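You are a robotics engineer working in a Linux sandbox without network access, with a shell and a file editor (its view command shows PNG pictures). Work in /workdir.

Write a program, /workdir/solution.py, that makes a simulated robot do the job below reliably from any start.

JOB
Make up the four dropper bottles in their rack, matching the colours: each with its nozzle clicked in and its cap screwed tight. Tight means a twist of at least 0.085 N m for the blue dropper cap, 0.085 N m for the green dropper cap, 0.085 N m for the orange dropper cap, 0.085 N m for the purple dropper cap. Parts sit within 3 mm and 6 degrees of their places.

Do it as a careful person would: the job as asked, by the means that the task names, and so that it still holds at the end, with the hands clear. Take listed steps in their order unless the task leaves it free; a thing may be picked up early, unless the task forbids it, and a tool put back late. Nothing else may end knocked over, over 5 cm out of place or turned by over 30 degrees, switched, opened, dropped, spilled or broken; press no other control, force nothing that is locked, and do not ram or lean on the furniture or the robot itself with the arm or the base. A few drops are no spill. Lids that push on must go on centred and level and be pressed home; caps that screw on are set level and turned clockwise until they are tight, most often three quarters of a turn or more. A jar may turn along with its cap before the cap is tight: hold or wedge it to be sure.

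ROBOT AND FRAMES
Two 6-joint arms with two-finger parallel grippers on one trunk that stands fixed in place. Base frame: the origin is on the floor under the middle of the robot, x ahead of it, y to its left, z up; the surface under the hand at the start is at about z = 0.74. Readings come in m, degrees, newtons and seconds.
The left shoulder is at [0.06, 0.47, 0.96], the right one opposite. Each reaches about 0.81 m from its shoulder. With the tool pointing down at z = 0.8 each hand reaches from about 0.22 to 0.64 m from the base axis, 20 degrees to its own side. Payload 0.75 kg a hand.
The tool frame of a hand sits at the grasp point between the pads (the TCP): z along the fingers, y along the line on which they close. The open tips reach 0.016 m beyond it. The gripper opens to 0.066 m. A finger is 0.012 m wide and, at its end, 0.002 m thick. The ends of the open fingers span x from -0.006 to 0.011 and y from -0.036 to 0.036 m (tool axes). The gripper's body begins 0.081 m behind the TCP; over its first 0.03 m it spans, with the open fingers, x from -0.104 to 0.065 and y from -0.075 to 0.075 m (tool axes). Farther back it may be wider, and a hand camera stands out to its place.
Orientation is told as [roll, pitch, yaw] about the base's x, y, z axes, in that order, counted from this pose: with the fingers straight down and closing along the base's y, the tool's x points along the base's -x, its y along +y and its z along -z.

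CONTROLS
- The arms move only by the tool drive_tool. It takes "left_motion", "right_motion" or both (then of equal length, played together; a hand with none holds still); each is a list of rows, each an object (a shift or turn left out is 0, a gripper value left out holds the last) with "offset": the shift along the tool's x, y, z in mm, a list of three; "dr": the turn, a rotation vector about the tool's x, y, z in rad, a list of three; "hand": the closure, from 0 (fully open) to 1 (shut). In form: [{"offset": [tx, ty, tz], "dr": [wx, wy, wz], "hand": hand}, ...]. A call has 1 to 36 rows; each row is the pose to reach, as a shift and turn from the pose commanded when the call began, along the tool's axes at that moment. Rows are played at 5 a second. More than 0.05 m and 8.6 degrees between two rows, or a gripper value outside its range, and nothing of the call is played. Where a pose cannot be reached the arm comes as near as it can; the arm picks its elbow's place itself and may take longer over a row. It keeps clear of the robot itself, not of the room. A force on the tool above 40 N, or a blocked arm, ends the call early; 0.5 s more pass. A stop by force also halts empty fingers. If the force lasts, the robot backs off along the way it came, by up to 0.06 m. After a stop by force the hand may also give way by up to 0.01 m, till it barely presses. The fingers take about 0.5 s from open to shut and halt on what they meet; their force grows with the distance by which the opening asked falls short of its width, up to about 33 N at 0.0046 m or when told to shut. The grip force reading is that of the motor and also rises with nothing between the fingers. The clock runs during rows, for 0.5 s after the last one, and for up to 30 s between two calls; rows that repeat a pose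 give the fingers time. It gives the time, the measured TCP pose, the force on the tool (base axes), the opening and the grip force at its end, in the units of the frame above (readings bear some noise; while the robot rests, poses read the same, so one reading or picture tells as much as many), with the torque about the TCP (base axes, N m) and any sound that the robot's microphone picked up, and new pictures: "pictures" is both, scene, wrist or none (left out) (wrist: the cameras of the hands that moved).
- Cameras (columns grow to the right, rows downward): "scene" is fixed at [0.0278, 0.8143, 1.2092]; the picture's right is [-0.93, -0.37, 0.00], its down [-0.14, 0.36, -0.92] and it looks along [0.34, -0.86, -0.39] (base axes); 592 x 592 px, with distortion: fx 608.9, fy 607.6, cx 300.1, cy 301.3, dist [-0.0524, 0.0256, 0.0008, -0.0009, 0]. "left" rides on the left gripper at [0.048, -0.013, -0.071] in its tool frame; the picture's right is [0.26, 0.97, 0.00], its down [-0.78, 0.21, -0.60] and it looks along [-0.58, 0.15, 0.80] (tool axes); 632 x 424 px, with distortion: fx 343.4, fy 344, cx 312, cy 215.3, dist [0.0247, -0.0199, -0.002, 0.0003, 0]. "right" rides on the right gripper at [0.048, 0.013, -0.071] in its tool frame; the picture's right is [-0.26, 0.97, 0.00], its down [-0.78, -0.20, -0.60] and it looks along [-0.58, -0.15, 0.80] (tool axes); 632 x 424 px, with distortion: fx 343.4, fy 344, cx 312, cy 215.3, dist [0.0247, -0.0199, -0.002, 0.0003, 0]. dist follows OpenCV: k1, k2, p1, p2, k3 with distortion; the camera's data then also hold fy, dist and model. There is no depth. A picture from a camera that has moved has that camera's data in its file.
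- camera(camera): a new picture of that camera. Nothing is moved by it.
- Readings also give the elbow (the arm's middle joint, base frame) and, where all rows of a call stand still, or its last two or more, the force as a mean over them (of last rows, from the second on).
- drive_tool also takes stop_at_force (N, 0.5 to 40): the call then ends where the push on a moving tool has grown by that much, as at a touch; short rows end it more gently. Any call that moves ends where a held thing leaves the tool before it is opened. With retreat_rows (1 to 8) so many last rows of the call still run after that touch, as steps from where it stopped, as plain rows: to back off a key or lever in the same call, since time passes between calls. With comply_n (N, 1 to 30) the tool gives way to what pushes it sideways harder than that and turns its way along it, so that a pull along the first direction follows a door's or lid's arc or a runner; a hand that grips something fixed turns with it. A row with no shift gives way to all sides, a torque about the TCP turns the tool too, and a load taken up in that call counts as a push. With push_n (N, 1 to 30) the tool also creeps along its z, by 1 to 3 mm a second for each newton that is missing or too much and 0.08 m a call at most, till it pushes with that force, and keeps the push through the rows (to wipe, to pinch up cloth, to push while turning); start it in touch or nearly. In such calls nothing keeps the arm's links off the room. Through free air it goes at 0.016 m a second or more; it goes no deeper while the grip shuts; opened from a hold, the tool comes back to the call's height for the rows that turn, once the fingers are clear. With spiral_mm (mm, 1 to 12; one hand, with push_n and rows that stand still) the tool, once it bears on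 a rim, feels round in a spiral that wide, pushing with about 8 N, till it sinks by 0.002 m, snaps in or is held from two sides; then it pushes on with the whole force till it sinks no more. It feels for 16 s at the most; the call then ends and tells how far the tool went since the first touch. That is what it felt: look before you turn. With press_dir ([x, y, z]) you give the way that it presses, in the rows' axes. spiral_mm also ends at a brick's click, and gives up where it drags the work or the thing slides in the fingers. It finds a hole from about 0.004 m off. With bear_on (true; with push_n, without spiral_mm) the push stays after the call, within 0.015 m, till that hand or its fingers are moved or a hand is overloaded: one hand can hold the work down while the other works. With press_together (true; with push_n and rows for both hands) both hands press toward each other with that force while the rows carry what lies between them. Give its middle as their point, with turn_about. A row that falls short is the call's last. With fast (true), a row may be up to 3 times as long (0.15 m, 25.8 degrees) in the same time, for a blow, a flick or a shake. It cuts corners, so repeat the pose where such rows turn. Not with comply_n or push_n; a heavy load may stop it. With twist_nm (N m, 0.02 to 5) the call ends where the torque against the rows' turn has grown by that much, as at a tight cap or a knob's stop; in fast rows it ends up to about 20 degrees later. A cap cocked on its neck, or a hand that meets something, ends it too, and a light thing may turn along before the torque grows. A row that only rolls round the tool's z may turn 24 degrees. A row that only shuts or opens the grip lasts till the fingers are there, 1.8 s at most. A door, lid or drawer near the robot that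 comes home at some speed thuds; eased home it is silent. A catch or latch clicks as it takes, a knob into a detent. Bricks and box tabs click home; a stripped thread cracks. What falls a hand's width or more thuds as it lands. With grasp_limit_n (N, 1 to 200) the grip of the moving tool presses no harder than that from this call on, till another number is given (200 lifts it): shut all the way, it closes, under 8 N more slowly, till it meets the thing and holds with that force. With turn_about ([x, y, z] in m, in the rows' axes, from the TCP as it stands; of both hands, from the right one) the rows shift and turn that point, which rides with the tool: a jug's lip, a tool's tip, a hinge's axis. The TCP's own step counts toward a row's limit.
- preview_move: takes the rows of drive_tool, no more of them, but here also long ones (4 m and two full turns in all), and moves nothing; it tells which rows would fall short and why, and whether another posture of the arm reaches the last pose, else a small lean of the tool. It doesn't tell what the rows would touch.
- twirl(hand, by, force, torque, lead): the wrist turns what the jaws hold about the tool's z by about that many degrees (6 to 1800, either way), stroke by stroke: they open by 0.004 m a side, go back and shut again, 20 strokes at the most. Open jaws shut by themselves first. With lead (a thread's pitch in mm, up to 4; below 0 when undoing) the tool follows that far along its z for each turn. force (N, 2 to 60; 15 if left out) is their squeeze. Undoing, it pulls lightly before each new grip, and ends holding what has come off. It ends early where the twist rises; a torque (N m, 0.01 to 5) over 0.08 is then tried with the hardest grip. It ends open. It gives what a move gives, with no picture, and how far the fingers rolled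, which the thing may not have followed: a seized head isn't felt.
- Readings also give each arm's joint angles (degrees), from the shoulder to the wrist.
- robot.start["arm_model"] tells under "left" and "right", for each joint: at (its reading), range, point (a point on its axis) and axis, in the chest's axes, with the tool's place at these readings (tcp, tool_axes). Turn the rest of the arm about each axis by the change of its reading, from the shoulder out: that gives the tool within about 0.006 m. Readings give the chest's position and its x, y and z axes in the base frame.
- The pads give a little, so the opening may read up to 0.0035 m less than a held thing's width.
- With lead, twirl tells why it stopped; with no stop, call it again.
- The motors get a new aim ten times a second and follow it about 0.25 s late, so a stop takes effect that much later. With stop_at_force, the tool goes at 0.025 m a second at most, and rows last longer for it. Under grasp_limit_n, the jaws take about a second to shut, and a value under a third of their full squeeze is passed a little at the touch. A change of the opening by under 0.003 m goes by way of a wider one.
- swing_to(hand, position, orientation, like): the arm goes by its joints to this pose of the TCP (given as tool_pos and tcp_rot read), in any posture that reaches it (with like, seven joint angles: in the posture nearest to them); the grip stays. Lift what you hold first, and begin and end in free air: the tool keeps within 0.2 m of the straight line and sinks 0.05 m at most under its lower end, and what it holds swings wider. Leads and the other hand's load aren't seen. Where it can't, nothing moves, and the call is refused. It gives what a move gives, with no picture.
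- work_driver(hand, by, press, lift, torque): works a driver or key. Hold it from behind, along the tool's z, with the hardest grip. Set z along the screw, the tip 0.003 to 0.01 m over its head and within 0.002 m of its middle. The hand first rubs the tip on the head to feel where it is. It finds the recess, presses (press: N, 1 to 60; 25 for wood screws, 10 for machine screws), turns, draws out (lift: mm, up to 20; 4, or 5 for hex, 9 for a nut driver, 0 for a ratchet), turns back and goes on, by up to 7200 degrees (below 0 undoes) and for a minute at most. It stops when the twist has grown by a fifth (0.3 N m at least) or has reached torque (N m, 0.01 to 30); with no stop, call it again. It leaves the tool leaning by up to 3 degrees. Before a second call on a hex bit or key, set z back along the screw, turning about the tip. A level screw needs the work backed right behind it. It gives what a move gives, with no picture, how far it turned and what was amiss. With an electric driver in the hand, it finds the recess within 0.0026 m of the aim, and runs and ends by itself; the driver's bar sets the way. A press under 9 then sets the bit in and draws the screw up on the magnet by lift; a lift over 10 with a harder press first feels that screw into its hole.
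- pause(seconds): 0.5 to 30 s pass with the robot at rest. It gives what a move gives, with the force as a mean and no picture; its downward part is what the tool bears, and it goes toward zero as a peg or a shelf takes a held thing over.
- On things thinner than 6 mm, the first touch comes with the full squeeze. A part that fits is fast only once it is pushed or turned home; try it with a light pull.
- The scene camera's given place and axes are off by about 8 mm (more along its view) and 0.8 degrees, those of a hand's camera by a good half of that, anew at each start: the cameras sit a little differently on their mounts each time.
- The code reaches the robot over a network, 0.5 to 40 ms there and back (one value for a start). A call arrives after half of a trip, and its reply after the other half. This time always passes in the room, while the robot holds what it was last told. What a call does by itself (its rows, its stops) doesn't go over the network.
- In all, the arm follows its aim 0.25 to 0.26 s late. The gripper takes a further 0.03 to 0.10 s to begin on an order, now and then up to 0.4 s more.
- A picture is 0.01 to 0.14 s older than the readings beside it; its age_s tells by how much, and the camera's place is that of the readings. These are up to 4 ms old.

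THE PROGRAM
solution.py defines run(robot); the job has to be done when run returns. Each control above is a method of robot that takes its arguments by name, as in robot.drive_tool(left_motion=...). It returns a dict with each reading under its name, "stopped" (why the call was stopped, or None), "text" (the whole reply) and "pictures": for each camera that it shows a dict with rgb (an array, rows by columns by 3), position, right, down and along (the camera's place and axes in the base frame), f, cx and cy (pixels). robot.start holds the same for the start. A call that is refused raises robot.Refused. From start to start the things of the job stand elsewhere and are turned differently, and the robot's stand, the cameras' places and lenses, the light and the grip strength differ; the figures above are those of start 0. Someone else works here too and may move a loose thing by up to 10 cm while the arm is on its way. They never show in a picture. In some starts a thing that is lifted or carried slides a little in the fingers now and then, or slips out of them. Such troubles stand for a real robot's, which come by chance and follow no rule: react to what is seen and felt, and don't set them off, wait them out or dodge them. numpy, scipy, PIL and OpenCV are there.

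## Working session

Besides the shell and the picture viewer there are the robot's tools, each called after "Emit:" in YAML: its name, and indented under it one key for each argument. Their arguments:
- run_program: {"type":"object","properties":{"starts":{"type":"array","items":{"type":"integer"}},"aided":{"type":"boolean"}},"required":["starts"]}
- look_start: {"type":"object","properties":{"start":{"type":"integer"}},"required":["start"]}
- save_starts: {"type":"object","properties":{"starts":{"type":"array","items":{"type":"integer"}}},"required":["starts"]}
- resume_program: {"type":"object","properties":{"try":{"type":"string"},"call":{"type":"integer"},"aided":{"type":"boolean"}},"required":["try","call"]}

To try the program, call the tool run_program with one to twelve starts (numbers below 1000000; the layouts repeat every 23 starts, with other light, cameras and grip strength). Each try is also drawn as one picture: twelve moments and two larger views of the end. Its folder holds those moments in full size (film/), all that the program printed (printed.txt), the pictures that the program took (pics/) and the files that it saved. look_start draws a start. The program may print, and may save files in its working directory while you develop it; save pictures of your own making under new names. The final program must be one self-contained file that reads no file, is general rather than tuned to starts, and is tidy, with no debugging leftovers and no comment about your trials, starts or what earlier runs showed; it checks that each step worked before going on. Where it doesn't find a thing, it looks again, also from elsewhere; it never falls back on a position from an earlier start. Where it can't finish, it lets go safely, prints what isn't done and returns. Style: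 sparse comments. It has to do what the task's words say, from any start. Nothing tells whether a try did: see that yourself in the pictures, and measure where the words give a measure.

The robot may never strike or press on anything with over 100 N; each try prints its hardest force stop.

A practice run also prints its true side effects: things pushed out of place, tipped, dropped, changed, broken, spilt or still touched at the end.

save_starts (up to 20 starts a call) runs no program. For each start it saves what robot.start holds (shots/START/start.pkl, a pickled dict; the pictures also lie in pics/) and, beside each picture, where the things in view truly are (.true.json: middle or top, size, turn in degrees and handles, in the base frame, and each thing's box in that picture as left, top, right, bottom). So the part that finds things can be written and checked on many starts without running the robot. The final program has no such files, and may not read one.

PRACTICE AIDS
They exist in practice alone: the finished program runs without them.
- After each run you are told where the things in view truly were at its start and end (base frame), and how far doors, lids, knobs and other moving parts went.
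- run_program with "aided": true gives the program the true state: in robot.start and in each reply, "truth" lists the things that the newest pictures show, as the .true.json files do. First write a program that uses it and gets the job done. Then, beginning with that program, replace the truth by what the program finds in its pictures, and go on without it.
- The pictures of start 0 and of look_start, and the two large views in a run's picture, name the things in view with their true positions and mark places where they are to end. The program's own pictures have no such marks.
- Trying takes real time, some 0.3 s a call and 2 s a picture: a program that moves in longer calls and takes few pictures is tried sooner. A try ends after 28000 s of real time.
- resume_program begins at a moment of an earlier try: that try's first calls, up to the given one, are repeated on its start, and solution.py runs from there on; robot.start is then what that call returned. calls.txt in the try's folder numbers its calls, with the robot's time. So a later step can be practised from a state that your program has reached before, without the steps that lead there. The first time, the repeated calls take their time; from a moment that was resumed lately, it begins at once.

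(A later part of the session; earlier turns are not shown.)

```bash
cd /workdir; cat src/d_view.py src/e_rack.py src/f_part.py
```

```text
TABLE = 0.74
HUES = {'blue': 221, 'green': 126, 'orange': 23, 'purple': 267}
CELL, CORNER, GRID = 0.002, np.array([0.14, -0.76]), (360, 790)


def cell_of(p):
    """Row and column in maps of the table."""
    index = np.rint((np.asarray(p)[..., :2] - CORNER) / CELL).astype(int)
    return np.clip(index[..., 0], 0, GRID[0] - 1), np.clip(index[..., 1], 0, GRID[1] - 1)


def disc(radius):
    n = 2 * int(round(radius / CELL)) + 1
    return cv2.getStructuringElement(cv2.MORPH_ELLIPSE, (n, n))


def sample(image, uv):
    return map_coordinates(image, [uv[..., 1], uv[..., 0]], output=np.float32, order=1, mode='nearest')


class View:
    """A picture from a hand camera, free of distortion and colour cast."""

    def __init__(self, arm, pic):
        self.arm, self.width, self.held = arm, arm.width, arm.held
        R = rot(rotvec(np.c_[pic['right'], pic['down'], pic['along']])) @ arm.mount_R.T
        self.q = arm.joints_at(pic['position'] - R @ arm.mount_p, R, arm.q)
        self.K = np.array([[pic['f'], 0, pic['cx']], [0, pic['fy'], pic['cy']], [0, 0, 1]])
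        rgb = cv2.undistort(np.asarray(pic['rgb'], np.float32), self.K, np.asarray(pic['dist'], float))
        some = rgb[::4, ::4].reshape(-1, 3)
        pale = some[(some.max(1) > 90) & (some.max(1) < 245) & (some.min(1) > 0.7 * some.max(1))]
        if len(pale) > 500:
            arm.casts.append(np.median(pale / pale.mean(1)[:, None], axis=0))
        cast = np.median(arm.casts, axis=0) if arm.casts else np.ones(3)
        r, g, b = cv2.split(np.minimum(rgb / cast, 255 / cast.max()).astype(np.float32))
        self.grey, self.red, self.green = (r + g + b) / 3, r - (g + b) / 2, (g - b) * 0.866
        self.tints = {}
        self.place()

    def place(self):
        self.eye, self.axes = self.arm.camera(self.q)
        self.tcp, self.tool = self.arm.pose(self.q)

    def tint(self, colour):
        """How much of a colour each pixel has, and the mask of that colour."""
        if colour not in self.tints:
            c, s = float(np.cos(HUES[colour] * DEG)), float(np.sin(HUES[colour] * DEG))
            along, across = c * self.red + s * self.green, c * self.green - s * self.red
            purity = cv2.GaussianBlur(along - 0.2 * self.grey, (0, 0), .7) - 1.5 * abs(cv2.GaussianBlur(across, (0, 0), .7))
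            self.tints[colour] = along, (purity > 2.5).astype(np.uint8)
        return self.tints[colour]

    def project(self, points):
        local = (points - self.eye) @ self.axes
        return local[..., :2] / np.maximum(local[..., 2:], 1e-3) * self.K[[0, 1], [0, 1]] + self.K[:2, 2]

    def rays(self, uv):
        """In camera axes."""
        return np.c_[(uv - self.K[:2, 2]) / self.K[[0, 1], [0, 1]], np.ones(len(uv))]

    def onto(self, rays, z):
        way = rays @ self.axes.T
        return self.eye + way * ((z - self.eye[2]) / np.minimum(way[:, 2], -1e-6))[:, None]

    def sees(self, points, margin=0.002, part=None):
        """Whether points (of a part) are in the picture, and not behind the fingers or what else they hold."""
        uv = self.project(points)
        inside = np.all((uv > 5) & (uv < np.array(self.grey.shape[::-1]) - 6), axis=1)
        held = None if self.held is part else self.held
        return inside & ~hand(self.width).hides(self.arm.cam_p, (points - self.tcp) @ self.tool, margin, held)

    def unhidden(self):
        """Mask of the pixels that the fingers leave free."""
        v, u = np.mgrid[3:self.grey.shape[0]:8, 3:self.grey.shape[1]:8]
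        free = self.sees(self.eye + self.rays(np.c_[u.ravel(), v.ravel()]) @ self.axes.T * 0.3, 0.004).reshape(u.shape)
        return cv2.resize(free.astype(np.uint8), self.grey.shape[::-1], interpolation=cv2.INTER_NEAREST)

    def from_above(self, image, z):
        """The image as a map of the plane at this height."""
        H = self.K @ self.axes.T @ np.c_[[0, CELL, 0], [CELL, 0, 0], np.r_[CORNER, z] - self.eye]
        flat = cv2.warpPerspective(image.astype(np.float32), H, GRID[::-1], flags=cv2.INTER_LINEAR | cv2.WARP_INVERSE_MAP)
        return flat * (H[2, 0] * np.arange(GRID[1]) + H[2, 1] * np.arange(GRID[0])[:, None] + H[2, 2] > 0)

    def edges(self, colour, uv, outward, reach):
        """Offsets along the normals to where a colour (or, for None, darkness) ends; nan where it does not."""
        steps = np.arange(-reach - 2.5, reach + 2.51, 0.5)
        line = uv[:, None] + outward[:, None] * steps[:, None]
        grey, inner, outer = sample(self.grey, line), np.s_[:, 1:-9], np.s_[:, 9:-1]
        fall = grey[:, 2:] - grey[:, :-2]
        if colour:
            tint, mask = [sample(image, line) for image in self.tint(colour)]
            rich, fall = tint / (grey + 10), np.hypot(0.7 * fall, np.maximum(0, tint[:, :-2] - tint[:, 2:]))
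            valid = (np.maximum(mask[:, :-10], mask[inner]) > 0.3) & (rich[outer] < 0.5 * rich[inner])
        else:
            valid = grey[inner] < 0.85 * grey[outer]
        middle = fall[:, 4:-4]
        valid &= (middle >= fall[:, 3:-5]) & (middle >= fall[:, 5:-3])
        best = np.argmax(valid * middle / (1 + (steps[5:-5] / reach) ** 2), axis=1)
        rows = np.arange(len(uv))
        near = np.clip(fall[rows[:, None], best[:, None] + np.arange(9)], 0, None) ** 2
        offset = steps[5:-5][best] + near @ (np.arange(-4, 5) * 0.5) / (near.sum(1) + 1e-9)
        return np.where(valid[rows, best], offset, np.nan)


def normals(view, points, tangents, outward):
    """Image points of a curve and their normals toward the outward side."""
    uv = view.project(points)
    n = (view.project(points + 1e-4 * tangents) - uv) @ [[0, 1], [-1, 0]]
    n *= np.sign((n * (view.project(points + 1e-4 * outward) - uv)).sum(1))[:, None]
    return uv, n / (np.linalg.norm(n, axis=1)[:, None] + 1e-12)


RACK_SIZE, RACK_TOP, WELL_FLOOR = np.array([0.236, 0.064]), TABLE + 0.022, TABLE + 0.006
RING, WELLS = 0.0214, dict(zip(HUES, 0.058 * np.arange(-1.5, 2)))


def well(rack, colour, z=RACK_TOP):
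    """The rack's pose is (x, y, yaw)."""
    return np.r_[rack[:2], z] + heading(rack[2]) * WELLS[colour]


def spot_rack(view):
    """The best row of coloured rings in a view: score, rack pose and ring centres."""
    r = np.hypot(*np.mgrid[-14:15, -14:15]) * CELL
    band, rim = (r > RING - 0.004) & (r < RING), (r > RING + 0.003) & (r < RING + 0.0066)
    kernel = band / band.sum() - rim / rim.sum()
    peaks = {}
    for colour in HUES:
        fit = cv2.filter2D(view.from_above(view.tint(colour)[1], RACK_TOP), -1, kernel)
        cells = np.argwhere((fit > 0.25) & (fit == cv2.dilate(fit, disc(0.012))))
        peaks[colour] = sorted(((fit[tuple(c)], np.r_[CORNER + c * CELL, RACK_TOP]) for c in cells), key=lambda p: -p[0])[:8]
    best = 0, None, {}
    for first, second in itertools.combinations(HUES, 2):
        for (_, a), (_, b) in itertools.product(peaks[first], peaks[second]):
            step = (b - a) / (WELLS[second] - WELLS[first])
            if abs(norm(step) - 1) > 0.15:
                continue
            middle = a - step * WELLS[first]
            rings = {c: next(((s, p) for s, p in peaks[c] if norm(p - middle - step * WELLS[c]) < 0.007), None) for c in HUES}
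            score = sum(ring[0] for ring in rings.values() if ring)
            if score > best[0]:
                best = score, np.r_[middle[:2], bearing(step)], {c: ring[1] for c, ring in rings.items() if ring}
    return best


def ring_rays(view, colour, centre):
    """Rays to the outer edge of a ring that lies near the centre."""
    out = circle(32)
    scale = view.K[0, 0] / norm(centre - view.eye)
    shape = np.c_[np.ones(32), out[:, :2], out[:, 0] ** 2 - out[:, 1] ** 2, 2 * out[:, 0] * out[:, 1]]
    seen, radius = view.sees(centre + out * RING), np.full(32, RING)
    for reach in (0.005, 0.0025):
        uv, n = normals(view, centre + out * radius[:, None], np.cross(UP, out), out)
        offset = view.edges(colour, uv, n, np.ceil(max(2, reach * scale)))
        good = seen & np.isfinite(offset)
        rays = view.rays(uv + n * np.nan_to_num(offset)[:, None])
        found = np.linalg.norm(view.onto(rays, RACK_TOP) - centre, axis=1) - RING
        weight = good * 1.
        for _ in range(6):
            fit = np.linalg.solve(shape.T * weight @ shape + np.diag([.3, .01, .01, .3, .3]), shape.T * weight @ found)
            weight = good / (1 + ((found - shape @ fit) * scale / 0.6) ** 2)
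        radius = RING + shape @ fit
    return rays[weight > 0.4] if (weight > 0.4).sum() >= 10 else rays[:0]


def ring_misses(view, rings, rack):
    """In pixels."""
    points = view.onto(np.vstack(list(rings.values())), RACK_TOP)
    centres = np.repeat([well(rack, c) for c in rings], [len(r) for r in rings.values()], axis=0)
    return (np.linalg.norm(points - centres, axis=1) - RING) * view.K[0, 0] / np.linalg.norm(points - view.eye, axis=1)


def sight_rack(views, within):
    """The rack's rough pose and the ring edges of those views that agree on it."""
    spots = [(view, *spot_rack(view)) for view in views]
    spots = [s for s in spots if s[1] > 0.9]
    agree = lambda a, b: norm((a[2] - b[2])[:2]) < within and abs(wrap(a[2][2] - b[2][2])) < 4 * within + 0.03
    if not spots:
        return None, []
    best = max(spots, key=lambda a: sum(b[1] ** 3 for b in spots if agree(a, b)) + 0.1 * a[1])
    sights = [(s[0], {c: ring_rays(s[0], c, p) for c, p in s[3].items()}) for s in spots if agree(s, best)]
    return best[2], [(view, rings) for view, rings in sights if sum(len(r) > 0 for r in rings.values()) >= 2]


def fit_rack(sights, rack):
    def errors(x):
        return np.concatenate([ring_misses(view, rings, rack + x * 0.01) for view, rings in sights] + [x * [1, 1, 0.5]])

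    return rack + least_squares(errors, np.zeros(3), loss='soft_l1', f_scale=0.5).x * 0.01


def finger_outline(view):
    """Image points and normals along the ends of both fingers."""
    t, curves = np.linspace(0, 1, 7)[:, None], []
    for side in (-1, 1):
        corner, back = np.array([-0.0032, side * (view.width / 2 + 0.00095), 0.0176]), np.array([-0.345, side * 0.091, -1])
        curves += [(corner + (0.0013 + 0.0038 * t) * [1, 0, 0], [1, 0, 0], UP), (corner + (0.003 + 0.012 * t) * back, back, [-1, 0, 0])]
    points, along, outward = [np.vstack([np.broadcast_to(c[i], (7, 3)) for c in curves]) @ view.tool.T for i in range(3)]
    return normals(view, view.tcp + points, along, outward)


def finger_edges(views, reach):
    uv, n = finger_outline(views[0])
    offsets = np.ma.masked_invalid([view.edges(None, uv, n, reach) for view in views])
    return views[0], uv + n * np.ma.median(offsets, axis=0).filled(np.nan)[:, None]


def calibrate(arms, sights, rack):
    """Fit both arms' errors and the rack's pose to the rings and fingertips seen. Returns that pose and each view's miss."""
    spread = np.r_[np.array([1, 1, 1, 2.5, 1.5, 2.5]) * DEG, .004, .004, .006, [.3 * DEG] * 2, [.005] * 3, [.4 * DEG] * 3]

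    def ring_errors(x):
        for arm, errors in zip(arms, x[3:].reshape(2, -1)):
            arm.set_errors(errors * spread)
        for view, _ in sights:
            view.place()
        return [ring_misses(view, rings, rack + x[:3] * 0.01) for view, rings in sights]

    def all_errors(x):
        errors = [w * m for w, m in zip(weights, ring_errors(x))] + [x[3:]]
        for view, found in fingers:
            uv, n = finger_outline(view)
            errors.append(6 * np.arcsinh(np.nan_to_num(((found - uv) * n).sum(1)) / 3))
        return np.concatenate(errors)

    x, weights, fingers = np.r_[np.zeros(3), arms[0].errors / spread, arms[1].errors / spread], np.ones(len(sights)), []
    for reach in (14, 5, 3, 3):
        x = least_squares(all_errors, x, max_nfev=12, xtol=1e-4).x
        rms = np.array([np.sqrt(np.mean(m ** 2)) for m in ring_errors(x)])
        weights = 1 / np.sqrt(1 + (rms / (2 * np.median(rms))) ** 4)
        own = [[view for view, _ in sights if view.arm is arm] for arm in arms]
        fingers = [finger_edges(views, reach) for views in own if len(views) > 3]
    return rack + x[:3] * 0.01, rms


# Convex pieces of each part as (height over its base, radius) in mm.
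PROFILES = {'bottle': [[(0, 15), (48, 15), (53, 13.5), (56, 9)], [(56, 7.4), (68, 7.4)]],
            'nozzle': [[(0, 3.8), (2, 4.7), (7, 4.7)], [(7, 7.1), (9, 7.1)], [(9, 5.5), (17, 5.5), (24, 1.8)]],
            'cap': [[(0, 11.1), (18, 11), (34, 8.6), (36, 7.4)]]}
LABEL = 0.026, 0.0458, 0.01505, 0.00566
# Height of a fitted part's middle over that of its bottle.
SEAT = {'bottle': 0., 'nozzle': 0.039, 'cap': 0.041}
SHADING = 0.00008


class Part:
    """A bottle, nozzle or cap. Its pose is its middle and its axis; while held, both are in tool axes."""

    def __init__(self, kind, colour, p=None, top=None):
        self.kind, self.colour, self.name = kind, colour, '%s %s' % (colour, kind)
        self.p, self.axis, self.arm, self.top = p, UP, None, top
        self.lost, self.placed, self.tight = True, False, False
        self.tries = self.faults = 0
        self.height = PROFILES[kind][-1][-1][0] / 1000
        self.pieces = [np.array(piece) / 1000 - [self.height / 2, 0] for piece in PROFILES[kind]]
        z, r = np.vstack(self.pieces).T
        along = np.linspace(z[0] + r[0] / 2, z[-1] - r[-1] / 2, 6)
        self.beads = np.c_[along, np.maximum(np.interp(along, z, r), 0.007) * 1.05]

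    @property
    def capped(self):
        return self.top is not None and self.top.kind == 'cap'

    def take_on(self, top):
        """A nozzle or cap becomes part of this bottle."""
        if top.arm:
            top.arm.held = None
        self.top, top.p, top.arm, top.placed, top.lost = top, None, None, True, False

    def pose(self, p=None, R=None):
        if self.arm is None:
            return self.p, self.axis
        p, R = self.arm.pose() if p is None else (p, R)
        return p + R @ self.p, R @ self.axis

    def balls(self, *tool_pose):
        p, axis = self.pose(*tool_pose)
        beads = np.vstack([self.beads, self.top.beads + [SEAT[self.top.kind], 0]]) if self.top else self.beads
        return np.c_[p + beads[:, :1] * axis, beads[:, 1]]

    def depth(self, axis):
        """How far it reaches below its middle."""
        z, r = np.vstack(self.pieces).T
        return (r * np.hypot(axis[0], axis[1]) - z * axis[2]).max()

    def silhouette(self, view, p, axis):
        out, hulls, found = circle(24) @ frame(axis).T, [], []
        for piece in self.pieces[-2:] if self.placed else self.pieces:
            points = (p + piece[:, :1, None] * axis + piece[:, 1:, None] * out * 1.006).reshape(-1, 3)
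            uv = view.project(points)
            order = cv2.convexHull(uv.astype(np.float32), returnPoints=False)[:, 0]
            corners = np.c_[points, uv][np.r_[order, order[0]]]
            sides = np.diff(corners[:, 3:], axis=0)
            lengths = np.r_[0, np.cumsum(np.linalg.norm(sides, axis=1) + 1e-9)]
            n = sides @ [[0, -1], [1, 0]] / np.diff(lengths)[:, None]
            at = np.linspace(0, lengths[-1], int(np.clip(lengths[-1] / 3, 12, 60)), endpoint=False) + 0.01
            side = np.minimum(np.searchsorted(lengths, at) - 1, len(n) - 1)
            share = ((at - lengths[side]) / np.diff(lengths)[side])[:, None]
            found.append(np.c_[corners[side] * (1 - share) + corners[side + 1] * share, n[side]])
            hulls.append((n, (n * corners[:-1, 3:]).sum(1)))
        for i, j in itertools.permutations(range(len(found)), 2):
            found[i] = found[i][(found[i][:, 3:5] @ hulls[j][0].T - hulls[j][1]).max(1) > 0.3]
        found = np.vstack(found)
        return [(self.colour, found[:, :3], found[:, 3:5], found[:, 5:])]

    def label(self, view, p, axis):
        """The edges of a bottle's coloured band, and of its mouth."""
        low, high, radius, mouth = LABEL
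        out, base, sight = circle(40) @ frame(axis).T, p - axis * self.height / 2, view.eye - p
        front = out[(out @ sight - radius) * (high - low) * view.K[0, 0] > 3.5 * sight @ sight]
        curves = [(self.colour, base + axis * z + front * radius, np.cross(axis, front), way * axis) for z, way in ((low, -1), (high, 1))]
        across = sight - axis * (sight @ axis)
        if norm(across) > 0.45 * norm(sight):
            c = radius / norm(across)
            for side in (-1, 1):
                limb = c * unit(across) + side * np.sqrt(max(0, 1 - c * c)) * np.cross(axis, unit(across))
                curves.append((self.colour, base + np.linspace(low + 0.003, high - 0.003, 8)[:, None] * axis + limb * radius, axis, limb))
        top = base + axis * self.height
        if not self.top and unit(view.eye - top) @ axis > 0.4:
            curves.append((None, top + out[::2] * mouth, np.cross(axis, out[::2]), out[::2]))
        return [(colour, points, *normals(view, points, along, outward)) for colour, points, along, outward in curves if len(points)]

    def outline(self, view, p, axis):
        if self.kind != 'bottle':
            return self.silhouette(view, p, axis)
        return self.label(view, p, axis) + (self.top.silhouette(view, p + SEAT[self.top.kind] * axis, axis) if self.top else [])

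    def measure(self, view, p, axis, reach):
        """For each visible point of the outline: how it moves with pose and girth, and how far off the edge is (pixels)."""
        rows = [np.zeros((0, 8))]
        if (p - view.eye) @ view.axes[:, 2] < 0.045:
            return rows[0]
        for colour, points, uv, n in self.outline(view, p, axis):
            seen = view.sees(points, 0.0004, self)
            if seen.any():
                points, uv, n = points[seen], uv[seen], n[seen]
                scale = view.K[0, 0] / ((points - view.eye) @ view.axes[:, 2:])
                shift = np.c_[n, -(n * view.rays(uv)[:, :2]).sum(1)] * scale @ view.axes.T
                offset = view.edges(colour, uv, n, np.ceil(max(1.5, reach * scale.mean())))
                rows.append(np.c_[shift, np.cross(points - p, shift), scale, offset])
        return np.vstack(rows)

    def fit(self, views, p, axis, spread, axes=np.eye(3), reach=0.005):
        """Refine a pose, trusted to the spread (shifts and turns, in the given axes). Returns it and the share of edges met.

        A far reach may catch on print or on a neighbour, so a short one is tried too."""
        fits = [self.converge(views, p, axis, spread, axes, [*first, .003, .002, .001, .001]) for first in ([reach, 0.6 * reach], [])]
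        return max(fits, key=lambda fit: fit[2] - 0.03 * norm((fit[0] - p) @ axes / spread[:3]))

    def converge(self, views, p, axis, spread, axes, reaches):
        root = block_diag(axes, axes, 1) * np.r_[spread, SHADING]
        x, pose = np.zeros(7), (p, axis)
        for reach in reaches:
            rows = [self.measure(view, *pose, reach) for view in views]
            trust = np.concatenate([np.full(len(r), min(1, 25 / (len(r) + 1))) for r in rows])
            rows = np.vstack(rows)
            found = np.isfinite(rows[:, 7])
            if found.sum() < 6:
                return p, axis, 0.
            A, b, step, x[6] = rows[found, :7] @ root, rows[found, 7], np.zeros(7), 0
            for tolerance in (6, 2, 1, 0.7):
                weight = trust[found] / (1 + ((b - A @ step) / tolerance) ** 2) / 0.4 ** 2
                step = np.linalg.solve(A.T * weight @ A + np.eye(7), A.T * weight @ b - x)
            x += step
            pose = p + (root @ x)[:3], rot((root @ x)[3:6]) @ axis
        return *pose, float((1 / (1 + ((b - A @ step) / 1.2) ** 4)) @ trust[found] / (trust.sum() + 2))
```

```bash
cd /workdir; cat src/g_find.py src/h_world.py src/i_plan.py
```

```text
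TRAY_FLOOR, TRAY_RIM, TRAY_STRIP = TABLE + 0.004, TABLE + 0.012, TABLE + 0.016
LEAFLET_WIDTH, LEAFLET_TOP = 0.42, TABLE + 0.27
CELLS = CORNER + CELL * np.indices(GRID).transpose(1, 2, 0)


def within_box(middle, yaw, size):
    """How far each map cell lies inside a rectangle."""
    return (np.asarray(size) / 2 - abs((CELLS - middle[:2]) @ rz(yaw)[:2, :2])).min(2)


def chart_trays(views):
    """A height map of the table and its dark trays."""
    maps = []
    for view in views:
        free = view.unhidden()
        flat = view.from_above(view.grey / np.percentile(view.grey[free > 0], 70), TRAY_RIM)
        maps.append(np.where(view.from_above(free, TRAY_RIM) > 0.99, flat, np.inf))
    maps = np.sort(maps, axis=0)
    top = np.minimum(np.take_along_axis(maps, np.isfinite(maps).sum(0)[None] // 2, 0)[0], 2).astype(np.float32)
    ground = np.full(GRID, TABLE)
    dark = cv2.morphologyEx((top < 0.55).astype(np.uint8), cv2.MORPH_OPEN, disc(0.02))
    for outline in cv2.findContours(dark, cv2.RETR_EXTERNAL, cv2.CHAIN_APPROX_NONE)[0]:
        middle, size, angle = cv2.minAreaRect(np.float32(CORNER + CELL * outline[:, 0, ::-1]))
        if 0.15 < min(size) and max(size) < 0.28:
            inside = within_box(middle, angle * DEG, size)
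            ground[inside > -0.002] = TRAY_RIM
            ground[inside > 0.008] = TRAY_FLOOR
            creases = 1 - top / cv2.morphologyEx(top, cv2.MORPH_CLOSE, disc(0.008))
            for way in rz(angle * DEG)[:2, :2].T:
                row = np.rint((CELLS - middle) @ way / CELL).astype(int) + 100
                depth = np.bincount(row[inside > 0.016], creases[inside > 0.016].clip(0, 0.4), 200) / (min(size) / CELL)
                edge = np.argmax(depth)
                if depth[edge] > 0.12:
                    side = 1 if depth[edge + 5:edge + 19].sum() > depth[edge - 18:edge - 4].sum() else -1
                    ground[(inside > 0) & (abs(row - edge - 8 * side) <= 9)] = TRAY_STRIP
    return ground


def crossing(a, u, b, v):
    """Where rays from two points pass closest, and how far apart they are there."""
    n = np.cross(u, v)
    s, t = [(np.cross(b - a, w) * n).sum(1) / ((n * n).sum(1) + 1e-12) for w in (v, u)]
    p, q = a + s[:, None] * u, b + t[:, None] * v
    return (p + q) / 2, np.where((s > 0) & (np.linalg.norm(n, axis=1) > 0.15), np.linalg.norm(p - q, axis=1), np.inf)


def chart_leaflet(views):
    """A height map of the leaning leaflet, from its print seen from two places; None if it is not found."""
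    sift, matcher, marks, cloud = cv2.SIFT_create(600), cv2.BFMatcher(), [], [np.zeros((0, 3))]
    for view in views:
        points, looks = sift.detectAndCompute(view.grey.clip(0, 255).astype(np.uint8), view.unhidden())
        if len(points) > 20:
            marks.append((view.eye, view.rays(cv2.KeyPoint_convert(points)) @ view.axes.T, looks))
    for (a, u, first), (b, v, second) in itertools.combinations(marks, 2):
        pairs = [(m.queryIdx, m.trainIdx) for m, n in matcher.knnMatch(first, second, k=2) if m.distance < 0.75 * n.distance]
        if pairs:
            i, j = np.array(pairs).T
            points, apart = crossing(a, u[i], b, v[j])
            cloud.append(points[(apart < 0.003) & (points[:, 2] > RACK_TOP + 0.008) & (points[:, 2] < LEAFLET_TOP) & (points[:, 0] < 1)])
    cloud = np.vstack(cloud)
    if len(cloud) < 30:
        return None
    a, b, c = cloud[np.random.default_rng(0).integers(len(cloud), size=(3, 400))]
    planes = [(n, n @ p) for p, n in zip(a, map(unit, np.cross(b - a, c - a))) if 0.2 < abs(n[2]) < 0.9]
    on = max((cloud[abs(cloud @ n - d) < 0.006] for n, d in planes), key=len, default=[])
    if len(on) < 30:
        return None
    n = np.linalg.svd(on - on.mean(0), full_matrices=False)[2][2]
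    across = unit(np.cross(UP, n))
    spots = np.sort(on @ across)
    run = max(np.split(spots, np.flatnonzero(np.diff(spots) > 0.05) + 1), key=len)
    low, high = min(run[1] - 0.02, run[-2] - LEAFLET_WIDTH), max(run[-2] + 0.02, run[1] + LEAFLET_WIDTH)
    ramp = (n @ on.mean(0) - CELLS @ n[:2]) / n[2] + 0.006
    return np.where((CELLS @ across[:2] > low) & (CELLS @ across[:2] < high), np.clip(ramp, TABLE, LEAFLET_TOP), TABLE)


def attitudes(kind, lying):
    """The ways in which a part can rest."""
    if lying:
        return [rz(yaw) @ ry({'nozzle': 101, 'cap': 92, 'bottle': 90}[kind] * DEG) @ UP for yaw in np.arange(8) * np.pi / 4]
    return [UP, -UP] if kind == 'cap' else [UP]


def nearest_views(views, p, count):
    seeing = [view for view in views if view.sees(p[None], 0.004)[0]]
    return sorted(seeing, key=lambda view: norm(view.eye - p))[:count]


def fit_resting(part, views, p, axis, rough=False):
    spread, axes = [.008, .008, .0012] + ([.002] * 3 if abs(axis[2]) > 0.9 else [.002, .04, .4]), rz(bearing(axis))
    if rough:
        return part.converge(views, p, axis, spread, axes, (.008, .005, .002))
    return part.fit(views, p, axis, spread, axes, 0.008)


def coloured_spots(views, colour, z, radius):
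    """Places at this height that show the colour, within the radius, in most views."""
    spots = [np.zeros((0, 3))]
    for view in views:
        _, _, boxes, middles = cv2.connectedComponentsWithStats(view.tint(colour)[1])
        points = view.onto(view.rays(middles), z)
        away = (points - view.eye) * [1, 1, 0]
        points += away / np.linalg.norm(away, axis=1)[:, None] * (radius - 0.005) * 1.6
        area = boxes[:, 4] * np.linalg.norm(points - view.eye, axis=1) ** 2 / view.K[0, 0] ** 2
        spots.append(points[(area > 4e-5) & (area < 2e-3) & (abs(points[:, :2] - [0.48, 0]) < [0.32, 0.8]).all(1)])
    spots = np.vstack(spots)
    hits, looks = np.zeros((2, len(spots)))
    for view in views:
        apart = sample(cv2.distanceTransform(1 - view.tint(colour)[1], cv2.DIST_L2, 3), view.project(spots))
        seen = view.sees(spots, 0.006)
        hits += seen / (1 + (apart * np.linalg.norm(spots - view.eye, axis=1) / view.K[0, 0] / radius) ** 2)
        looks += seen
    share, kept = hits / (looks + 0.3), []
    for i in np.argsort(-share):
        if share[i] > 0.45 and all(norm(spots[i] - p) > 0.012 for p in kept):
            kept.append(spots[np.linalg.norm(spots - spots[i], axis=1) < 0.01].mean(0))
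            kept.append(spots[i])
    return kept[::2]


def search(views, wanted, ground, taken):
    """Where the views show these loose parts, all of one colour."""
    found, colour = [], wanted[0].colour
    for lying, z, radius in ((False, TABLE + 0.016, 0.005), (False, TABLE + 0.037, 0.012), (True, TABLE + 0.012, 0.006)):
        for spot in coloured_spots(views, colour, z, radius):
            settled = [p for score, _, p, _ in found if score > 0.75]
            floor = ground[cell_of(spot + 0.012 * circle(8))].min()
            if floor > RACK_TOP or any(norm((spot - p)[:2]) < 0.014 for p in settled + list(taken)):
                continue
            near = nearest_views(views, spot, 6)
            for part in wanted:
                if lying or (part.kind == 'bottle') == (radius > 0.01):
                    tries = [fit_resting(part, near[:4], np.r_[spot[:2], floor + part.depth(axis)], axis, rough=True)
                             for axis in attitudes(part.kind, lying)]
                    p, axis, score = max(tries, key=lambda t: t[2])
                    if score > 0.3:
                        p, axis, score = fit_resting(part, near, np.r_[p[:2], floor + part.depth(axis)], axis)
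                        found.append((score - 0.05 * lying, part, np.r_[p[:2], floor + part.depth(axis)], axis))
        if set(wanted) == {part for score, part, _, _ in found if score > 0.75}:
            break
    best = {}
    for score, part, p, axis in sorted(found, key=lambda f: -f[0]):
        if score > 0.5 and part not in best and all(norm((p - other)[:2]) > 0.014 for other, _ in best.values()):
            best[part] = p, axis
    return best


# The robot's own deck, as a height map.
DECK = np.where(CELLS[..., 0] < 0.215, 0.825, TABLE)


class World:
    """What is known of the table, and how much room the arms have over it."""

    def __init__(self, arms):
        self.arms, self.rack = arms, None
        self.parts = {(kind, colour): Part(kind, colour) for kind in PROFILES for colour in HUES}
        self.bottles = [self.parts['bottle', colour] for colour in HUES]
        self.ground = self.heights = self.cores = np.where(CELLS[..., 0] < 0.6, TABLE + 0.11, TABLE + 0.28)

    def other(self, arm):
        return self.arms[arm is self.arms[0]]

    def standing(self):
        return [part for part in self.parts.values() if part.p is not None and part.arm is None]

    def set_rack(self, rack):
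        self.rack = rack
        self.heights = np.where(within_box(rack, rack[2], RACK_SIZE) > -0.002, RACK_TOP, np.maximum(self.ground, DECK))
        self.cores = cv2.erode(np.float32(self.heights), disc(0.006))

    def home(self, part, colour=None):
        return well(self.rack, colour or part.colour, WELL_FLOOR + 0.034 + SEAT[part.kind])

    def bottle_for(self, part):
        return self.parts['bottle', part.colour]

    def cap_came_off(self, bottle):
        """The hand that lifted a bottle by its cap holds the cap alone."""
        arm, cap = bottle.arm, bottle.top
        cap.p, cap.axis, cap.arm, cap.placed, arm.held = bottle.p + SEAT['cap'] * bottle.axis, bottle.axis, arm, False, cap
        bottle.p, bottle.axis, bottle.arm, bottle.top, bottle.placed = self.home(bottle), UP, None, self.parts['nozzle', bottle.colour], True

    def full_rack(self):
        return [Part('bottle', b.colour, self.home(b), Part('cap', b.colour)) for b in self.bottles]

    def off_rim(self, p, reach):
        """The direction away from a rim or ledge that lies within this reach to one side of a place; else zero."""
        ahead, behind = [self.heights[cell_of(np.linspace(p, p + way * reach, 10))].max() for way in (1, -1)]
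        return np.sign(behind - ahead) * unit(reach)

    def free_spots(self, part):
        """Flat places among the things on the table, with room around them."""
        others = np.array([other.p[:2] for other in self.standing() if other is not part] + [self.rack[:2]])
        known = np.vstack([others, CELLS[(self.heights > TABLE) & (self.heights < RACK_TOP + 0.01)][::20]])
        hull, heights = cv2.convexHull(np.float32(known)), np.float32(self.heights)
        uneven = cv2.dilate(heights, disc(0.03)) - cv2.erode(heights, disc(0.03))
        return [np.r_[p, self.heights[cell_of(p)]] for p in CELLS[60:230:10, 150:610:10].reshape(-1, 2)
                if uneven[cell_of(p)] < 0.001 and heights[cell_of(p)] < TRAY_RIM and cv2.pointPolygonTest(hull, tuple(p), True) > -0.01
                and np.linalg.norm(others - p, axis=1).min() > 0.06]

    def room(self, arm, width=None, things=None, beside=None):
        """A function from joint angles to the least gap round the arm and, unless the things to avoid are named, its load.

        The map overstates rims and ledges, so grazing one counts as a very small gap."""
        shape, other = hand(arm.width if width is None else width), self.other(arm)
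        q, other_width = beside or (other.q, other.width)
        other_elbow, other_wrist, other_p, other_R = other.links(q)
        other_shape = hand(other_width)
        other_skin = other_p + other_shape.skin @ other_R.T
        limb = np.c_[np.r_[np.linspace(other.shoulder, other_elbow, 6), np.linspace(other_elbow, other_wrist, 9)], [0.042] * 15]
        load = arm.held if things is None else None
        things = self.standing() + [other.held] * bool(other.held) if things is None else things
        balls = np.vstack([limb, np.r_[arm.shoulder - 0.03 * UP, 0.09]] + [part.balls() for part in things])
        tips, limb_steps = 0.006 * (shape.skin[:, 2] > 0.01), np.linspace(0, 1, 9)[:, None]

        def gap(q):
            elbow, wrist, p, R = arm.links(q)
            skin = p + shape.skin @ R.T
            own = np.c_[elbow + (wrist - elbow) * limb_steps, [0.042] * 9]
            if load:
                own = np.vstack([own, load.balls(p, R)])
            low, cells = skin[:, 2] + tips, cell_of(skin)
            gaps = [np.maximum(low - self.heights[cells], np.minimum(low - self.cores[cells], 0.0032)), own[:, 2] - own[:, 3] - self.heights[cell_of(own)],
                    shape.distance(p, R, balls[:, :3]) - balls[:, 3],
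                    np.linalg.norm(own[:, None, :3] - balls[:, :3], axis=2) - own[:, 3:] - balls[:, 3]]
            if norm(p - other_p) < 0.5:
                gaps += [shape.distance(p, R, other_skin), other_shape.distance(other_p, other_R, skin),
                         other_shape.distance(other_p, other_R, own[:, :3]) - own[:, 3]]
            return min(g.min() for g in gaps)

        return gap

    def route(self, arm, goal):
        """Stops of a clear way in joint space, raised or drawn back as little as will do."""
        gap = self.room(arm)
        ends = [(arm.pose(q)[0], gap(q)) for q in (arm.q, goal)]

        @functools.lru_cache(None)
        def clear(a, b, wide):
            for q in np.linspace(a, b, int(abs(np.subtract(b, a) * [2, 2, 2, 1, 1, .6]).max() / (4 * DEG)) + 2):
                p = arm.pose(q)[0]
                if gap(q) < min([wide] + [g - 0.002 + 6 * wide * norm(p - end) for end, g in ends]):
                    return False
            return True

        def exits(q):
            p, R = arm.pose(q)
            lifted = [(lift, np.maximum(q - [0, lift * DEG, 0, 0, 0, 0], np.minimum(LOW, q))) for lift in (0, 7, 15, 27)]
            drawn = [(140 * back, arm.solve(p - back * R[:, 2], R, q, 4 * DEG)) for back in (0.05, 0.1)]
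            return lifted + [way for way in drawn if way[1] is not None]

        ways = sorted(itertools.product(exits(arm.q), exits(goal)), key=lambda pair: pair[0][0] + pair[1][0])
        for wide, ((i, a), (j, b)) in itertools.product((0.025, 0.01), ways):
            for middle in ([], [np.r_[a[:3], b[3:]]], [np.r_[b[:3], a[3:]]], [np.r_[a[0], arm.rest[1:]], np.r_[b[0], arm.rest[1:]]]):
                stops = [tuple(q) for q in [arm.q] + [a] * (i > 0) + middle + [b] * (j > 0) + [goal]]
                if (not middle or i + j > 17) and all(clear(*leg, wide) for leg in zip(stops, stops[1:])):
                    return np.array(stops[1:])
        raise Fault('no clear way for the %s arm' % arm.name)


OPENING = {'bottle': 0.048, 'nozzle': 0.023, 'cap': 0.038}
PADS, BACK, LIFT = np.array([0, 0, 0.01]), 0.045, 0.05
# Angles between the fingers and the part's axis, for carries from and to standing (1), lying (0) or upside down (-1).
LEANS = {(1, 1): (0, 6, 12, 18, 24, 29, 35, 40, 45, -20, -35), (0, 1): (-42, -48, -51, 48, 55, 59, 62),
         (0, 0): (90, 65, 115, -90, -65, -115), (-1, 0): (128, 135, -135, -142)}
# The table leaves no room for more lean than this; a part that is set down a little askew rights itself.
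MOST_LEAN = -40 * DEG, 51 * DEG
Grip = collections.namedtuple('Grip', 'p axis handle')


def attitude(axis):
    return int(round(axis[2] * 0.8))


def basis(z, y):
    y = unit(y - z * (y @ z))
    return np.c_[np.cross(y, z), y, z]


def lean_of(axis):
    return np.arctan2(-axis[0], -axis[2])


def in_hand(part, lean, upright=True):
    """The part's middle and axis in the axes of a tool that holds it, and what the fingers close on."""
    s, c = np.sin(lean * DEG), np.cos(lean * DEG)
    axis, handle = np.array([-s, 0, -c]), 'cap' if part.capped and upright else part.kind
    along = {'bottle': 0.004 * upright, 'cap': -0.0055 + SEAT['cap'] * part.capped,
             'nozzle': 0.006 * (abs(s) + abs(c)) - 0.0013 if upright else 0.002}[handle]
    offset = 0.0035 * np.sign(s) * (part.kind == 'nozzle' and not upright and abs(lean) < 63)
    return Grip(PADS - axis * along + offset * np.array([-c, 0, s]), axis, handle)


def holding(grip, pose, jaws):
    """The tool pose that puts a held part at a pose, with the jaws closing along the given line."""
    axis, lean = grip[1], lean_of(grip[1])
    if attitude(pose[1]) == 1 and abs(lean) < 68 * DEG:
        axis = ry(np.clip(lean, *MOST_LEAN) - lean) @ axis
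    R = basis(pose[1], jaws) @ basis(axis, np.array([0., 1, 0])).T
    return pose[0] - R @ grip[0], R


class Planner:
    """Finds how to bring a part to its place, setting it down on the way if need be."""

    def __init__(self, world, part):
        self.world, self.part, self.rooms = world, part, {}
        self.margin, self.slack = (0.0005, 2 * DEG) if part.arm else (0.003, 0.)
        self.things, self.full_rack = [other for other in world.standing() if other is not part], world.full_rack()

    def room(self, arm, handle, p, full):
        things = tuple(other for other in self.things + self.full_rack * full if norm((other.p - p)[:2]) > 0.008)
        if (arm, handle, things) not in self.rooms:
            self.rooms[arm, handle, things] = self.world.room(arm, OPENING[handle], things, (self.world.other(arm).rest, 0.066))
        return self.rooms[arm, handle, things]

    def stance(self, arm, grip, pose, full=False):
        """The cost and joint angles of the best way to hold the part at a pose (with the rack as it is, or full), or None."""
        facing, lying, options = heading(arm.facing(pose[0])), attitude(pose[1]) == 0, []
        square = unit(np.cross(pose[1], UP if lying else facing))
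        for turn in (0, 180) if lying else range(-180, 180, 15):
            p, R = holding(grip, pose, rot(pose[1] * turn * DEG) @ square)
            q = arm.solve(p, R, None, self.slack) if R[2, 2] < -0.3 else None
            if q is not None:
                strain = 4 * abs(R[:, 2] @ np.cross(UP, facing)) + 0.1 * abs(q[5])
                strain += 30 * max(0, 1.2 - q[2]) ** 2 + 20 * max(0, 0.55 - abs(q[4])) ** 2
                options.append((strain, p, R, q))
        best, room = None, self.room(arm, grip.handle, pose[0], full)
        for strain, p, R, q in sorted(options, key=lambda option: option[0]):
            if best and best[0] < strain:
                break
            gap = room(q)
            if gap > self.margin:
                near = [arm.solve(p + way, R, q, 2 * self.slack) for way in (-BACK * R[:, 2], LIFT * UP)]
                if all(n is not None and room(n) > 2 * self.margin for n in near):
                    cost = strain + 12 * max(0, 1 - gap / 0.012) ** 2
                    best = (cost, q) if not best or cost < best[0] else best
        return best

    def shut_in(self):
        """Whether a full rack would leave no way to pick the part up."""
        part, stands = self.part, attitude(self.part.axis)
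        leans = [lean for (start, _), leans in LEANS.items() if start == stands for lean in leans]
        return not any(self.stance(arm, in_hand(part, lean, stands == 1), part.pose(), True) for arm in self.world.arms for lean in leans)

    def plan(self, direct=True):
        """The first carry on the way home: arm, grip, joint angles to pick up, and pose to set down (None for home).

        None if there is no way."""
        part = self.part
        poses = [part.pose(), (self.world.home(part), UP)]

        @functools.lru_cache(None)
        def stance(arm, lean, upright, i):
            return self.stance(arm, in_hand(part, lean, upright), poses[i], i > 1 and part.kind != 'bottle')

        def carries(i, targets):
            stands = attitude(poses[i][1])
            for j, rest in targets.items():
                leans = LEANS.get((stands, attitude(poses[j][1])), ()) if j > 1 or stands == 1 and (direct or i) else ()
                for arm, lean in itertools.product(self.world.arms, leans):
                    first = stance(arm, lean, stands == 1, i)
                    second = first and stance(arm, lean, stands == 1, j)
                    if second:
                        awkward = (lean < 0) + abs(lean) / 25 if stands == 1 else stands == 0 and lean in (-51, 62)
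                        yield rest + 2 + first[0] + second[0] + awkward + 3 * norm(poses[i][0] - poses[j][0]), arm, lean, first[1], j

        targets, spots = {1: 0.}, None
        for depth, axes in enumerate(([], [UP], [UP], attitudes(part.kind, True))):
            spots = spots or axes and self.spots()
            first = len(poses)
            poses += [(spot + UP * part.depth(axis), axis) for axis in axes for spot in spots]
            costs = {i: min((carry[0] for carry in carries(i, targets)), default=None) for i in range(first, len(poses))}
            targets.update({i: cost for i, cost in costs.items() if cost})
            best = min(carries(0, targets), key=lambda carry: carry[0], default=None)
            if best and (best[0] < 8 * (depth + 1) or depth > 1):
                _, arm, lean, q, j = best
                return arm, in_hand(part, lean, attitude(part.axis) == 1), q, poses[j] if j > 1 else None

    def spots(self):
        """A spread of free places: near the part, between the arms and near its home."""
        free, chosen = self.world.free_spots(self.part), []
        for wish, count in ((self.part.pose()[0], 6), (np.array([0.34, 0, TABLE]), 14), (self.world.home(self.part), 17)):
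            for spot in sorted(free, key=lambda spot: norm(spot - wish)):
                if len(chosen) < count and all(norm(spot - other) > 0.045 for other in chosen):
                    chosen.append(spot)
        return chosen

    def meeting(self, arm, grip):
        """Where the other hand can hold the bottle that an arm carries by its cap.

        Returns the joint angles to bring it there, the other hand's grip and joint angles, and those for twisting."""
        holder, options, best = self.world.other(arm), [], None
        side, upright = in_hand(self.part, 90, False), in_hand(self.part, 0)
        side = side._replace(p=side.p - 0.005 * UP)

        def stances(who, grip, spot, turn, steps_back):
            p, R = holding(grip, (spot, UP), heading(who.facing(spot) + (90 + turn) * DEG))
            return [who.solve(p - k * BACK * R[:, 2], R) for k in range(steps_back + 1)]

        for x, y, z in itertools.product((0.34, 0.38, 0.42, 0.46), (0.04, 0.1, -0.02), (0.85, 0.88, 0.91)):
            spot = np.array([x, arm.side * y, z])
            twisting = [q for turn in (50, 25, 0, -25, -50) for q in stances(arm, upright, spot, turn, turn == 50)]
            for turn, swivel in itertools.product((0, -20, 20), (0, -25, 25)):
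                mine, theirs = stances(arm, grip, spot, swivel, 1) + twisting, stances(holder, side, spot, turn, 2)
                if all(q is not None for q in mine + theirs) and min(abs(q[4]) for q in theirs[:2]) > 20 * DEG:
                    strain = 50 * (z - 0.85) + 0.05 * (abs(turn) + abs(swivel)) + 20 * max(0, 1.2 - min(q[2] for q in mine + theirs))
                    options.append((strain + 20 * max(0, 0.45 - abs(mine[0][4])), spot, mine, theirs))
        room = self.world.room(arm, OPENING['cap'], self.things, (holder.rest, 0.066))
        for strain, spot, mine, theirs in sorted(options, key=lambda option: option[0]):
            if best and best[0] < strain:
                break
            beside = [self.world.room(holder, OPENING['bottle'], self.things, (q, OPENING['cap'])) for q in mine]
            gaps = [room(q) for q in mine] + [gap(q) for gap in beside for q in theirs]
            gaps += [np.linalg.norm(other.balls()[:, :3] - spot + 0.034 * UP, axis=1).min() - 0.035 for other in self.things]
            cost = strain + 1000 * max(0, 0.015 - min(gaps))
            if min(gaps) > 0.006 and (not best or cost < best[0]):
                best = cost, mine[0], side, theirs[0], mine[2]
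        if not best:
            raise Fault('no room to tighten the ' + self.part.top.name)
        return best[1:]
```

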